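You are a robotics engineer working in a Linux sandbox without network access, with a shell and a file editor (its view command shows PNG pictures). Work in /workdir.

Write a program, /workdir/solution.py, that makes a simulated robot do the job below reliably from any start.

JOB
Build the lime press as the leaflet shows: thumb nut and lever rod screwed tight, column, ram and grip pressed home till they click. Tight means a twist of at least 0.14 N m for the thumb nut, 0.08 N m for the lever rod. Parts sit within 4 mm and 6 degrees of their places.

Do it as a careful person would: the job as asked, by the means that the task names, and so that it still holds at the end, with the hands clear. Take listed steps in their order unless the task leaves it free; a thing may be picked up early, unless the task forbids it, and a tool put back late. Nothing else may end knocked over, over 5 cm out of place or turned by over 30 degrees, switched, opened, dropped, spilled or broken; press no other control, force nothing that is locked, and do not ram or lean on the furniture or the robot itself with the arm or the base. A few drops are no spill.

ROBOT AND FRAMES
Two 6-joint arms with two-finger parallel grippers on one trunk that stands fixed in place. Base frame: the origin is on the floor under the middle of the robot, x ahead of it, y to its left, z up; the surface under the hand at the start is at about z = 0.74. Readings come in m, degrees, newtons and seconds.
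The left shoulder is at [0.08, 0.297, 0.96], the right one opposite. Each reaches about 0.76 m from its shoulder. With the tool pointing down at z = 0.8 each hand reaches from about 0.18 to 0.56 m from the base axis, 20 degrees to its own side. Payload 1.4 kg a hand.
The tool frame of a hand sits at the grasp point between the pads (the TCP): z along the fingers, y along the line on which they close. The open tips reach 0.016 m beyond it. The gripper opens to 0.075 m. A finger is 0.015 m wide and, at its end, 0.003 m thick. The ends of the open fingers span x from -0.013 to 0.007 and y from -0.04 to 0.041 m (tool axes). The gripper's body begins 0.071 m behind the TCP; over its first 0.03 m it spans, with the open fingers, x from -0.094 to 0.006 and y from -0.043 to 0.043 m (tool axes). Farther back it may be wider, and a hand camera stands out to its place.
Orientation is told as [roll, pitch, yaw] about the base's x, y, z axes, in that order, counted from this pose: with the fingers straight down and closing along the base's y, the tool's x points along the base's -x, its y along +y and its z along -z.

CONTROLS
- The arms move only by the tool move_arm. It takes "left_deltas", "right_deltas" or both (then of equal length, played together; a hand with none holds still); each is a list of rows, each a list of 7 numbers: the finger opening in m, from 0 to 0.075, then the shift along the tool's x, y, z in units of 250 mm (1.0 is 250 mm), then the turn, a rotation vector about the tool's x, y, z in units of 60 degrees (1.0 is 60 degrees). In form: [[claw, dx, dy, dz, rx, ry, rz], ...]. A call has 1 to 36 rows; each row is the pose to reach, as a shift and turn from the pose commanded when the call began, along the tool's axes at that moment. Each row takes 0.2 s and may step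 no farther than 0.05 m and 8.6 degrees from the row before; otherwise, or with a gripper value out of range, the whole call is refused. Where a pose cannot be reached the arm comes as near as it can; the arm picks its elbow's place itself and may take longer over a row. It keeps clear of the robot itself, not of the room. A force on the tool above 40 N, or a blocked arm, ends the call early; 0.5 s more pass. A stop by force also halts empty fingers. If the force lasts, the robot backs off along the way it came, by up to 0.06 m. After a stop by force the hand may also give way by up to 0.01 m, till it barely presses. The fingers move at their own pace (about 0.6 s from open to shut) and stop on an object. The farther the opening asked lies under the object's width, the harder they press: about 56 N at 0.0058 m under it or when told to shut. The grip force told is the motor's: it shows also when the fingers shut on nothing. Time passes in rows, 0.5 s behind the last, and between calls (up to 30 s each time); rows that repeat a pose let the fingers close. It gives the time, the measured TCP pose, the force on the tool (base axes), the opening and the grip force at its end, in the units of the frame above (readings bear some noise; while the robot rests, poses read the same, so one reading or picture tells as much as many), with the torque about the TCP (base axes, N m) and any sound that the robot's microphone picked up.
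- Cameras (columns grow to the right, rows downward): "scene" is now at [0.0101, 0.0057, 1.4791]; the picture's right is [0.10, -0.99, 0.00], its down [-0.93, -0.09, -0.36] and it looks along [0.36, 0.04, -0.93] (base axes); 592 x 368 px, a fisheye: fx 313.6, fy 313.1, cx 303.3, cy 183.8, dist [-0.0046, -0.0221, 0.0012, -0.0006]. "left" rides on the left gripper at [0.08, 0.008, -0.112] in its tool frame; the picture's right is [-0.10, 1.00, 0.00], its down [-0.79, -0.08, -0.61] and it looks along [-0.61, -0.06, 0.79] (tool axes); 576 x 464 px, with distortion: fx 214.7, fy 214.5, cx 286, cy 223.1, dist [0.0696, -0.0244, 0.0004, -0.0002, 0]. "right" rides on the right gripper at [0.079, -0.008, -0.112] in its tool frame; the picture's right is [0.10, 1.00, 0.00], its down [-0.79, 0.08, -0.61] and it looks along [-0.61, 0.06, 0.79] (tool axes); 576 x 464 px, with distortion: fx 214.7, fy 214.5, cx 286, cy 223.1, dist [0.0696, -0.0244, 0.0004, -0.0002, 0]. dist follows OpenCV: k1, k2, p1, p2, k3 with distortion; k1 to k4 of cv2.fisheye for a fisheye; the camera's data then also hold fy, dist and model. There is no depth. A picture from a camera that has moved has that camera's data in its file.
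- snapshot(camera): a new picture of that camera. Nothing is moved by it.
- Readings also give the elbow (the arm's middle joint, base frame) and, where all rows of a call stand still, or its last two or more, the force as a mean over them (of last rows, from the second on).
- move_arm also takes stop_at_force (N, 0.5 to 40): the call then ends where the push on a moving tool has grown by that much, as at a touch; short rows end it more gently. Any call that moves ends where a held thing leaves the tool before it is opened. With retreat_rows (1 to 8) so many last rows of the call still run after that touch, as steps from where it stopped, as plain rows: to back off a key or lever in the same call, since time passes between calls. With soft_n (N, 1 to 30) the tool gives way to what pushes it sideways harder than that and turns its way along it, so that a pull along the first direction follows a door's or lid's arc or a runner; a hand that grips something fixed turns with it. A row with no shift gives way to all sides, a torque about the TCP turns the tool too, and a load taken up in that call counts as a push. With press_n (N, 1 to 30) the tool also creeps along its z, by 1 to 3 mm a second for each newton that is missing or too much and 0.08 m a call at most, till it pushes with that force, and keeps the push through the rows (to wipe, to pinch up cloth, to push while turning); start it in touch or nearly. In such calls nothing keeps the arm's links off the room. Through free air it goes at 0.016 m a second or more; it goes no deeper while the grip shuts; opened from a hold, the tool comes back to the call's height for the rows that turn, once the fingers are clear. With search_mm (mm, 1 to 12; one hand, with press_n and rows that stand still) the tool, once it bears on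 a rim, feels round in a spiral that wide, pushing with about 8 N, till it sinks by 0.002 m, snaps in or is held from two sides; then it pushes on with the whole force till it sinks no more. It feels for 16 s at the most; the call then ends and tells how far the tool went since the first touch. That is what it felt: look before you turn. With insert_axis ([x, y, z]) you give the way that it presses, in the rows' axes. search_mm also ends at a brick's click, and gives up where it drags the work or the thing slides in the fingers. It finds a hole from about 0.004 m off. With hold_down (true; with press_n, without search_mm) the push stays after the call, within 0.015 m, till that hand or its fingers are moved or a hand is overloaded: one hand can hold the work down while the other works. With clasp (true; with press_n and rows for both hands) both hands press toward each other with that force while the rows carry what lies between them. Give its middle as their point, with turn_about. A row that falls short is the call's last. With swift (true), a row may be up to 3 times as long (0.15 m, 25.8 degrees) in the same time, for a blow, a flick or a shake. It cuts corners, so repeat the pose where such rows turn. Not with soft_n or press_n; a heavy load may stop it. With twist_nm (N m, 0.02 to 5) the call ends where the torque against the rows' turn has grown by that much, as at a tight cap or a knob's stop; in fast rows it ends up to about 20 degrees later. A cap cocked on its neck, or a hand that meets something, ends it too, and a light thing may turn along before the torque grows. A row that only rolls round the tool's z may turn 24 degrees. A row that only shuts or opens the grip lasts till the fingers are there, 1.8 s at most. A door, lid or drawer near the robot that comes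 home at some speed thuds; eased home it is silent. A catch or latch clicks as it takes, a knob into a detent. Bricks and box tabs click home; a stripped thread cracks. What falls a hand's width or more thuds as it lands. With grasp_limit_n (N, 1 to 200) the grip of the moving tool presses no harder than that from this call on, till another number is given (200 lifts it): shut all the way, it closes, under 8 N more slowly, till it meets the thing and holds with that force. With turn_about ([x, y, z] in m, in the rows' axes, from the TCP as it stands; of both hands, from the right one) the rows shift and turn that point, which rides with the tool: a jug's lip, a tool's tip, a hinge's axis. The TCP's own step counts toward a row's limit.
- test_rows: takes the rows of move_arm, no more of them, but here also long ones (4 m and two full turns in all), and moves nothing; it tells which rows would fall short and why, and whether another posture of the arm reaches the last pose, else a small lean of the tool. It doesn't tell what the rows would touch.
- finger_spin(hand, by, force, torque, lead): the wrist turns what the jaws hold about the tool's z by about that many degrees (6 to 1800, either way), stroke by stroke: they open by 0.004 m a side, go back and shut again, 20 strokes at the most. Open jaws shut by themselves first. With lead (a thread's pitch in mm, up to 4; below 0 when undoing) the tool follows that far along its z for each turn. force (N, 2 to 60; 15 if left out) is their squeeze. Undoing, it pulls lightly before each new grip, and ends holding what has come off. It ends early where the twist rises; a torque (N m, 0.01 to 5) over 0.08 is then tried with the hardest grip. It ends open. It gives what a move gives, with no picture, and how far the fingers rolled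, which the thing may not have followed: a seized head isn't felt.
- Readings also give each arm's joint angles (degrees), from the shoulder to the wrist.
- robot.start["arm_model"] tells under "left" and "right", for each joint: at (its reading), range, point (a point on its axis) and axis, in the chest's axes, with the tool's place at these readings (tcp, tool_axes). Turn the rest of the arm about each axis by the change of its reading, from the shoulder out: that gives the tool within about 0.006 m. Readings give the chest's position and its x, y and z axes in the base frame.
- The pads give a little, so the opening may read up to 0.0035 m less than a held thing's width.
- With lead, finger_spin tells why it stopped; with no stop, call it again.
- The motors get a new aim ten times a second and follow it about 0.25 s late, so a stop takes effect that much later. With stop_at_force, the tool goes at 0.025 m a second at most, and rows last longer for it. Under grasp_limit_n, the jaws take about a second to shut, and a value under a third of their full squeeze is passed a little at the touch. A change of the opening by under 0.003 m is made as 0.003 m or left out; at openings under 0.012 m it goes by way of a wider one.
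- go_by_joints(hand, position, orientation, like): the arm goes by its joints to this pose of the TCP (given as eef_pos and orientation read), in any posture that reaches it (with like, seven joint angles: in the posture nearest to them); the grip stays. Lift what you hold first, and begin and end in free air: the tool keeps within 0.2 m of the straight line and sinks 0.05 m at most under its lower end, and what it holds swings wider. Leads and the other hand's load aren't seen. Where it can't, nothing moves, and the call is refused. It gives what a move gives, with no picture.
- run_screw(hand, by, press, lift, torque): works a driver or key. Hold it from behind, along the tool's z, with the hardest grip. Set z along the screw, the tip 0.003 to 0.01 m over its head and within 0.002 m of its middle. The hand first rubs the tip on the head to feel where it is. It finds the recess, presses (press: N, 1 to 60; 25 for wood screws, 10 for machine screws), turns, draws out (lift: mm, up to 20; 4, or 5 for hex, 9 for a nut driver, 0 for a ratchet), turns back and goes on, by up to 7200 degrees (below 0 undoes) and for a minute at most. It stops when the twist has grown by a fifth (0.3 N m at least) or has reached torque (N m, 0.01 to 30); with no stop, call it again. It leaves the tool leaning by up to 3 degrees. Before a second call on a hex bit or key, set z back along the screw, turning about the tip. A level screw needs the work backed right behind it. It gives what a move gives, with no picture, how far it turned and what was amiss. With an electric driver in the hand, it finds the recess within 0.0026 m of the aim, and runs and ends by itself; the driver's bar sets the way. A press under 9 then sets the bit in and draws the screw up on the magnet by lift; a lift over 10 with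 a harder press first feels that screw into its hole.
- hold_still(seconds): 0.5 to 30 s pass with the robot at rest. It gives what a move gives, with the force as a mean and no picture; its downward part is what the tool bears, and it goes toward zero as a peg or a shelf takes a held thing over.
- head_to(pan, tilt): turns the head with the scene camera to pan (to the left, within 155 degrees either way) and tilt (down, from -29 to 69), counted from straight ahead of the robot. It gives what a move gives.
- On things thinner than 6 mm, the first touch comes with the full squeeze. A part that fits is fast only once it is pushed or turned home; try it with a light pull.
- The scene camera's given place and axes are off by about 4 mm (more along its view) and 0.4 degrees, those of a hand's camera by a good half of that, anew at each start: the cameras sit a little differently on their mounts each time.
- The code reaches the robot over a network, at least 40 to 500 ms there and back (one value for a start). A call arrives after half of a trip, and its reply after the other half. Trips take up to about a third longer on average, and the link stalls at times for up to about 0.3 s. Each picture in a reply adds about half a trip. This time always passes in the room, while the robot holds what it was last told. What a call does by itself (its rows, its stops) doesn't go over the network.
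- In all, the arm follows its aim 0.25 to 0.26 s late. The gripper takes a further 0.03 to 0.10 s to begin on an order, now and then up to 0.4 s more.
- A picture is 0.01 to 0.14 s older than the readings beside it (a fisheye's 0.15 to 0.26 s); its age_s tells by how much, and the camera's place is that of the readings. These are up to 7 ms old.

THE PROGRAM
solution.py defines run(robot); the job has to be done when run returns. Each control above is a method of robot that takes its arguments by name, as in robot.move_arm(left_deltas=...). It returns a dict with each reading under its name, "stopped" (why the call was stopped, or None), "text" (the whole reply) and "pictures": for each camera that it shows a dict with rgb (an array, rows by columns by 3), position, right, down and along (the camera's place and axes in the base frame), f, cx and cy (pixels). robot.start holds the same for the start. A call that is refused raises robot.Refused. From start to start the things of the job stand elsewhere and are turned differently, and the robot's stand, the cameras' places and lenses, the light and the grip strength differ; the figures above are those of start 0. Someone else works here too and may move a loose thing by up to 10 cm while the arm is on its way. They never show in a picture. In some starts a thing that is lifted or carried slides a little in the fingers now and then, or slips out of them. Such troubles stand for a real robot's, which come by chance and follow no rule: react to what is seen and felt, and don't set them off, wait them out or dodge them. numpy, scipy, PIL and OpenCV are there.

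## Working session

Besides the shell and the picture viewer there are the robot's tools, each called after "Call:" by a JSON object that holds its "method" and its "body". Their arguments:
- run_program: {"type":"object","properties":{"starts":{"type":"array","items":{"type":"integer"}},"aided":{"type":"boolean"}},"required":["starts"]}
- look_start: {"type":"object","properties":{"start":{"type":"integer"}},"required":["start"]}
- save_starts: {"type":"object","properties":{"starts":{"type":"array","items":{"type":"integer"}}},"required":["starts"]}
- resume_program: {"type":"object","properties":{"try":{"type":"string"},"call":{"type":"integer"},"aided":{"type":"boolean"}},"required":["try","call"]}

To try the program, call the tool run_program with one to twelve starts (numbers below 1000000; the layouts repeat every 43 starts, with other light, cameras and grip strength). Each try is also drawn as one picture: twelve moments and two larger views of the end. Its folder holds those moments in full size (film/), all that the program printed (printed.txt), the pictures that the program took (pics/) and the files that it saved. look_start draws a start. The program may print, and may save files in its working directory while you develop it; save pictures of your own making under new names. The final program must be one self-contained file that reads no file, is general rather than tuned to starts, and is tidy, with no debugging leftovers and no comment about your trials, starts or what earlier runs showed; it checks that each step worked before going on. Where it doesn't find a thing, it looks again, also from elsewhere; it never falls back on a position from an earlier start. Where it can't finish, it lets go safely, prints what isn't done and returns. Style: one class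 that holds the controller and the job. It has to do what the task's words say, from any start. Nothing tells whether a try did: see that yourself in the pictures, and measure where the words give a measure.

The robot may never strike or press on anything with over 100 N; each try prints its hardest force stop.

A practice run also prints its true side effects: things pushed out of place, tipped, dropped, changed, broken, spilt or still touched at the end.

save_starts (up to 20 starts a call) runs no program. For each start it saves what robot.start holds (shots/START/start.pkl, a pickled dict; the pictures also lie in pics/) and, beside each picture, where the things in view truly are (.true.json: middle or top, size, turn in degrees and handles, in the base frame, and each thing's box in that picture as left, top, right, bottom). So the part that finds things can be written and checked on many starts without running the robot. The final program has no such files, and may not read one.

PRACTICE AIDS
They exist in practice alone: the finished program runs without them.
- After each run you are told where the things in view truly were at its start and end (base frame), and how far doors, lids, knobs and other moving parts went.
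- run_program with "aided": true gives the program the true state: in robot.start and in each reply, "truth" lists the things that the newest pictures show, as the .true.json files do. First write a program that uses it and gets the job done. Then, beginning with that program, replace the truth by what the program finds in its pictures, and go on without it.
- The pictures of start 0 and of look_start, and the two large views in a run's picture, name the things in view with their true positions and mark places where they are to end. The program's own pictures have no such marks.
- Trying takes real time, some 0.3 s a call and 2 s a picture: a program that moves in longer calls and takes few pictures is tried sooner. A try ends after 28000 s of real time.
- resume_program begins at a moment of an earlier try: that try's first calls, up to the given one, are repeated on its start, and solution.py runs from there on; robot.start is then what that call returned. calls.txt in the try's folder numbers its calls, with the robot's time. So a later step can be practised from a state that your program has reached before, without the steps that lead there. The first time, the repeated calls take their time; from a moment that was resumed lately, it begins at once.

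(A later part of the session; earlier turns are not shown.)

```bash
cd /workdir && cmp solution.py bak/solution_051.py && echo same && wc -l solution.py && python3 -m py_compile solution.py && ls -d runs/051_* && ls runs/051_start322 && grep -nE "open\(|pickle|imwrite|np\.save|np\.load|truth" solution.py | head
```

```text
same
2276 solution.py
runs/051_start301
runs/051_start304
runs/051_start308
runs/051_start312
runs/051_start316
runs/051_start319
runs/051_start322
runs/051_start328
runs/051_start334
runs/051_start335
runs/051_start340
runs/051_start343
calls.txt
film
film.png
pics
printed.txt
solution.py
```

```bash
cd /workdir && for d in runs/051_*; do echo "== $d"; cat $d/printed.txt | tail -25; done
```

```text
== runs/051_start301
The nut is tight at 0.50 N m.
The rod is tight at 0.25 N m.
The press is built.
== runs/051_start304
The nut is tight at 0.56 N m.
The rod is tight at 0.28 N m.
The press is built.
== runs/051_start308
The nut is tight at 0.52 N m.
The rod is tight at 0.28 N m.
The press is built.
== runs/051_start312
The nut is tight at 0.51 N m.
The rod is tight at 0.31 N m.
The press is built.
== runs/051_start316
The nut is tight at 0.62 N m.
The rod is tight at 0.30 N m.
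The press is built.
== runs/051_start319
The nut is tight at 0.47 N m.
The rod is tight at 0.34 N m.
The press is built.
== runs/051_start322
Trouble: the nut is not where it was
The nut is tight at 0.52 N m.
Trouble: the rod does not slide down
Trouble: the rod has come down beside its thread
The rod is tight at 0.36 N m.
The press is built.
== runs/051_start328
The nut is tight at 0.46 N m.
The rod is tight at 0.30 N m.
The press is built.
== runs/051_start334
Trouble: no clear way for the right arm
Trouble: the sleeve is not where it was
The nut is tight at 0.44 N m.
The rod is tight at 0.47 N m.
The press is built.
== runs/051_start335
The nut is tight at 0.53 N m.
The rod is tight at 0.29 N m.
The press is built.
== runs/051_start340
Trouble: the strainer is not where it was
The nut is tight at 0.46 N m.
The rod is tight at 0.31 N m.
The press is built.
== runs/051_start343
The nut is tight at 0.38 N m.
The rod is tight at 0.29 N m.
The press is built.
```

View /workdir/runs/051_start322/film.png

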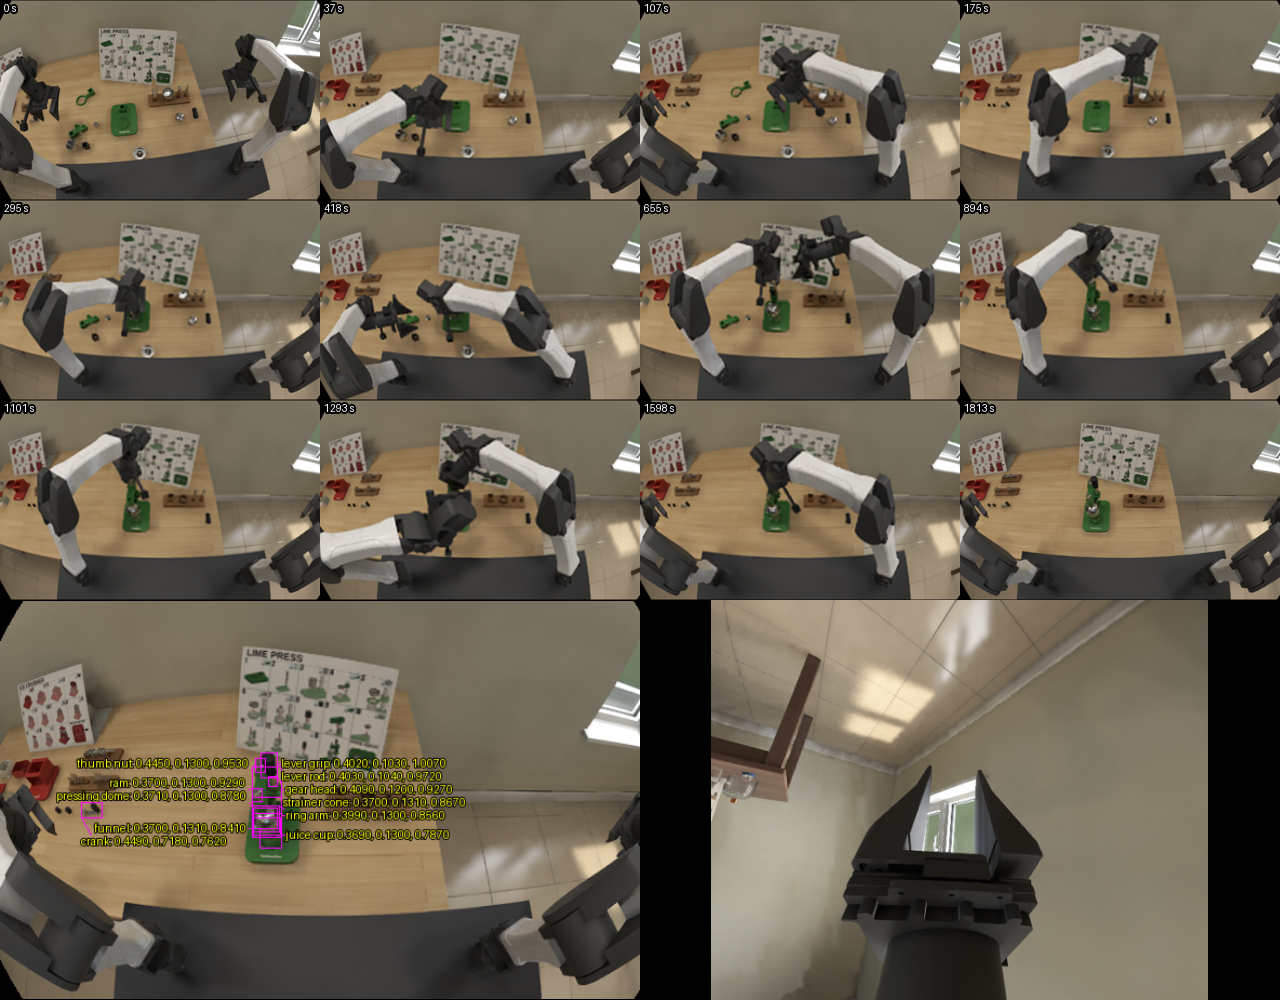

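View /workdir/runs/051_start343/film.png

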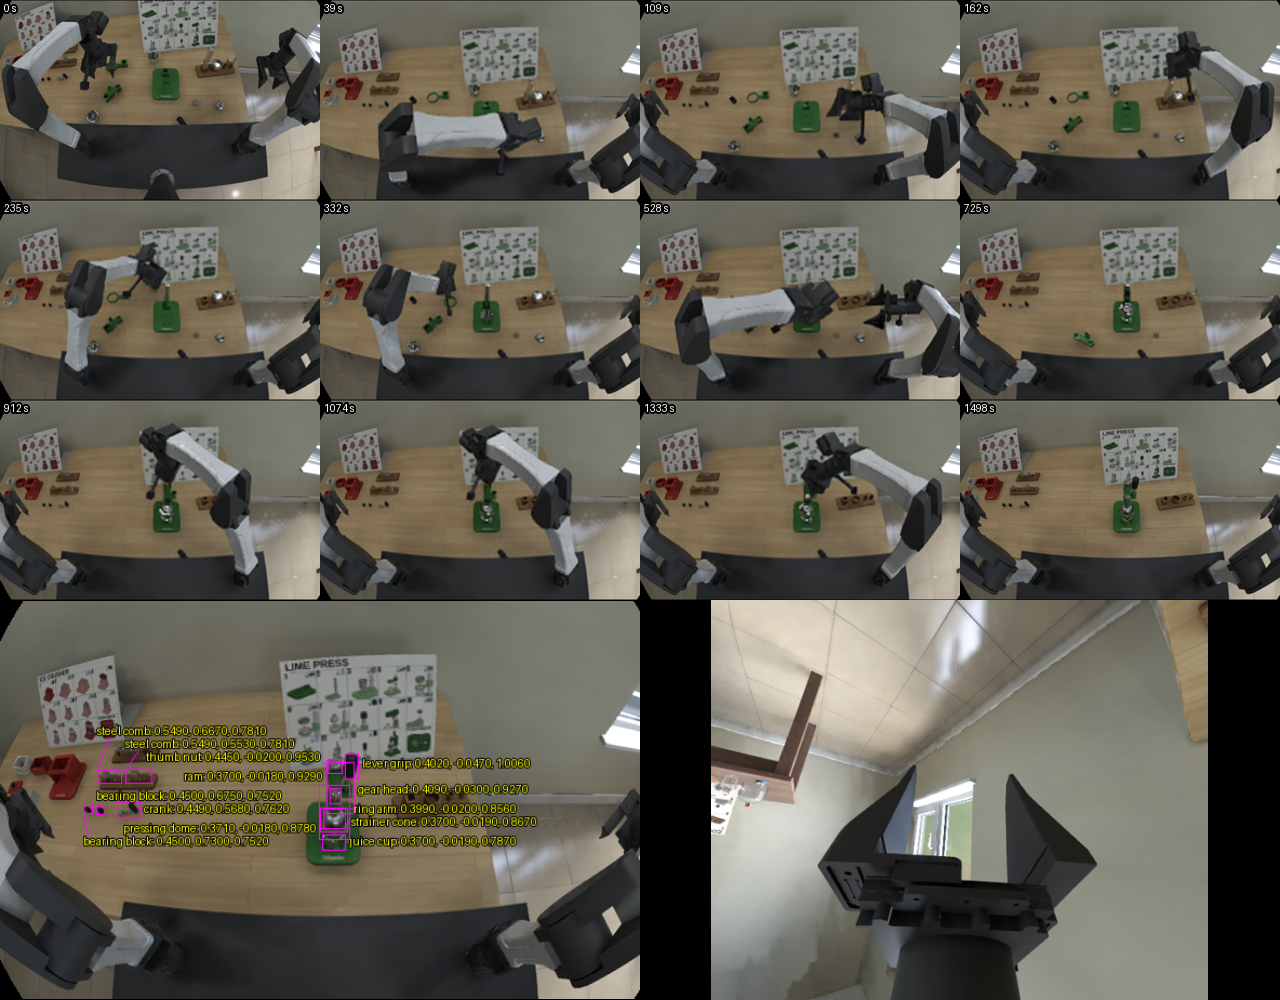

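```bash
cd /workdir && cmp solution.py runs/051_start343/solution.py && echo "same as the one tried" && grep -nE "^class |^def " solution.py | head -60
```

```text
same as the one tried
28:def rotation(v):
33:def pose(xyz=(0, 0, 0), rot=None):
41:def upright(x, y, z, yaw=0.0):
45:def twist(v):
49:def untwist(T):
53:def inv(T):
57:def apply(T, points):
61:def shifted(T, step):
65:def raised(T, height):
73:def adjoint(T):
79:def yaw_of(T):
83:def tilt_of(T):
87:def level(T):
91:def wrap(angle, period=2 * np.pi):
95:def norm(v):
99:def spread(mm, deg):
104:def carried(cov, T):
109:def nudged(T, frame, step):
114:def tool_pose(point, azimuth, pitch):
129:def chain(q):
146:def joint_axes(frames):
150:def jacobian(q):
156:def weight_torque(q):
166:def posture(T):
185:def leeway(q):
196:def line(a, b):
203:def circle(r, z, x=0, y=0, first=0, last=360):
209:def rectangle(hx, hy, z, x=0, y=0, r=0):
218:def square(half, z, x=0, y=0):
222:def corners(half, z0, z1, x=0, top=None):
228:def box(hx, hy, z0, z1, x=0, y=0, taper=0):
232:def cone(r0, r1, z0, z1, x=0, y=0):
236:def turned(*profile):
241:def shape(solids, edges=(), fillet=None):
250:def skin(solids):
264:def distance(solids, points):
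276:def least_gap(centres, radii, bodies):
288:def hidden(solids, points, eye, grow=-0.25 * MM):
312:def contours(form, eye):
332:def laid(form, down):
339:def ground(points, bodies):
351:def propped(form, T, eye, bodies):
367:def slants(form, rest, toward):
376:def resting_poses(form, symmetry):
457:def finger_outline(opening):
469:def finger_slices(opening):
476:def hand_balls(opening):
491:def fits_in_hand(form, tool, opening):
497:def is_pinched(form, T, opening):
507:def project(view, points):
524:def make_view(picture):
535:def block_out(view, points, grow=2):
547:def block_out_hand(view, tool, opening):
555:def is_free(view, points):
562:def visible_edges(view, bodies, others=()):
577:def edge_profiles(view, edges, frame, reach):
597:def search_twist(offsets, contrast, travel, cov):
612:def fit(view, bodies, frame, cov, others=()):
654:def range_doubt(view, form, T, frame, error):
666:def from_above(view, height):
```

```bash
cd /workdir && grep -nE "^class |^def run|^import |^from " solution.py && grep -niE "start ?[0-9]|trial|debug|earlier run|todo" solution.py; tail -45 solution.py
```

```text
6:import contextlib
7:import functools
8:import itertools
9:import re
10:from types import SimpleNamespace as Record
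12:import cv2
13:import numpy as np
14:from scipy.linalg import block_diag
15:from scipy.ndimage import binary_fill_holes, gaussian_filter1d, maximum_filter1d, uniform_filter1d
16:from scipy.spatial import ConvexHull, cKDTree
17:from scipy.spatial.transform import Rotation
891:class Trouble(Exception):
895:class PressBuilder:
2275:def run(robot):
598:    """The twist that lays most edge points on contrast, found by narrowing down random trials."""
604:        trials = mean + random.standard_normal((1500, 6)) @ root.T
605:        at = np.clip((2 * (trials @ travel.T - offsets[0]) + 0.5).astype(int), 0, len(offsets) - 1)
606:        score = smooth[rows, at].mean(1) - 0.002 * (trials @ rarity * trials).sum(1)
607:        best = trials[np.argsort(-score)[:70]]
1374:            trials = [(*overlay(view, patch, shown, form, upright(0, 0, 0, yaw * DEG) @ rest, MATERIAL[name]), yaw)
1377:                overlap, T, yaw = max(trials, key=lambda trial: trial[0], default=(0, None, 0))
1383:                trials = [trial for trial in trials if abs(wrap(trial[2] - yaw, span)) > 25]
        if held and held.troubles > 1 and held.racked is None:
            self.put_back(arm)
            self.lost.add(held.name)

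    def persist(self, step, *arguments):
        """Tries a step several times, putting things in order after each failure."""
        for tries_left in range(7, -1, -1):
            try:
                return step(*arguments)
            except Exception as trouble:
                if not tries_left:
                    raise
                print("Trouble:", trouble)
                for arm in self.arms.values():
                        self.recover(arm)

    def leave(self, arm):
        """Lets go of what the hand still holds, where it cannot fall, and clears the way."""
        self.check_grip(arm)
        if arm.held and arm.held.entered:
            self.release(arm, self.tool(arm) @ arm.held.pose)
        elif arm.held:
            self.put_back(arm)
        self.park(arm)

    def build(self):
        """Does the whole job, or tells what is left of it."""
        try:
            self.survey()
            for name in PARTS:
                if name not in self.racked:
                    self.persist(self.fetch, name, True)
            for name in PARTS:
                self.persist(self.install, name)
            print("The press is built.")
        except Exception as trouble:
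            print(f"Giving up, because {trouble}. Not fitted:", ", ".join(n for n in PARTS if n not in self.built))
        for arm in self.arms.values():
                self.persist(self.leave, arm)


def run(robot):
    PressBuilder(robot).build()
```

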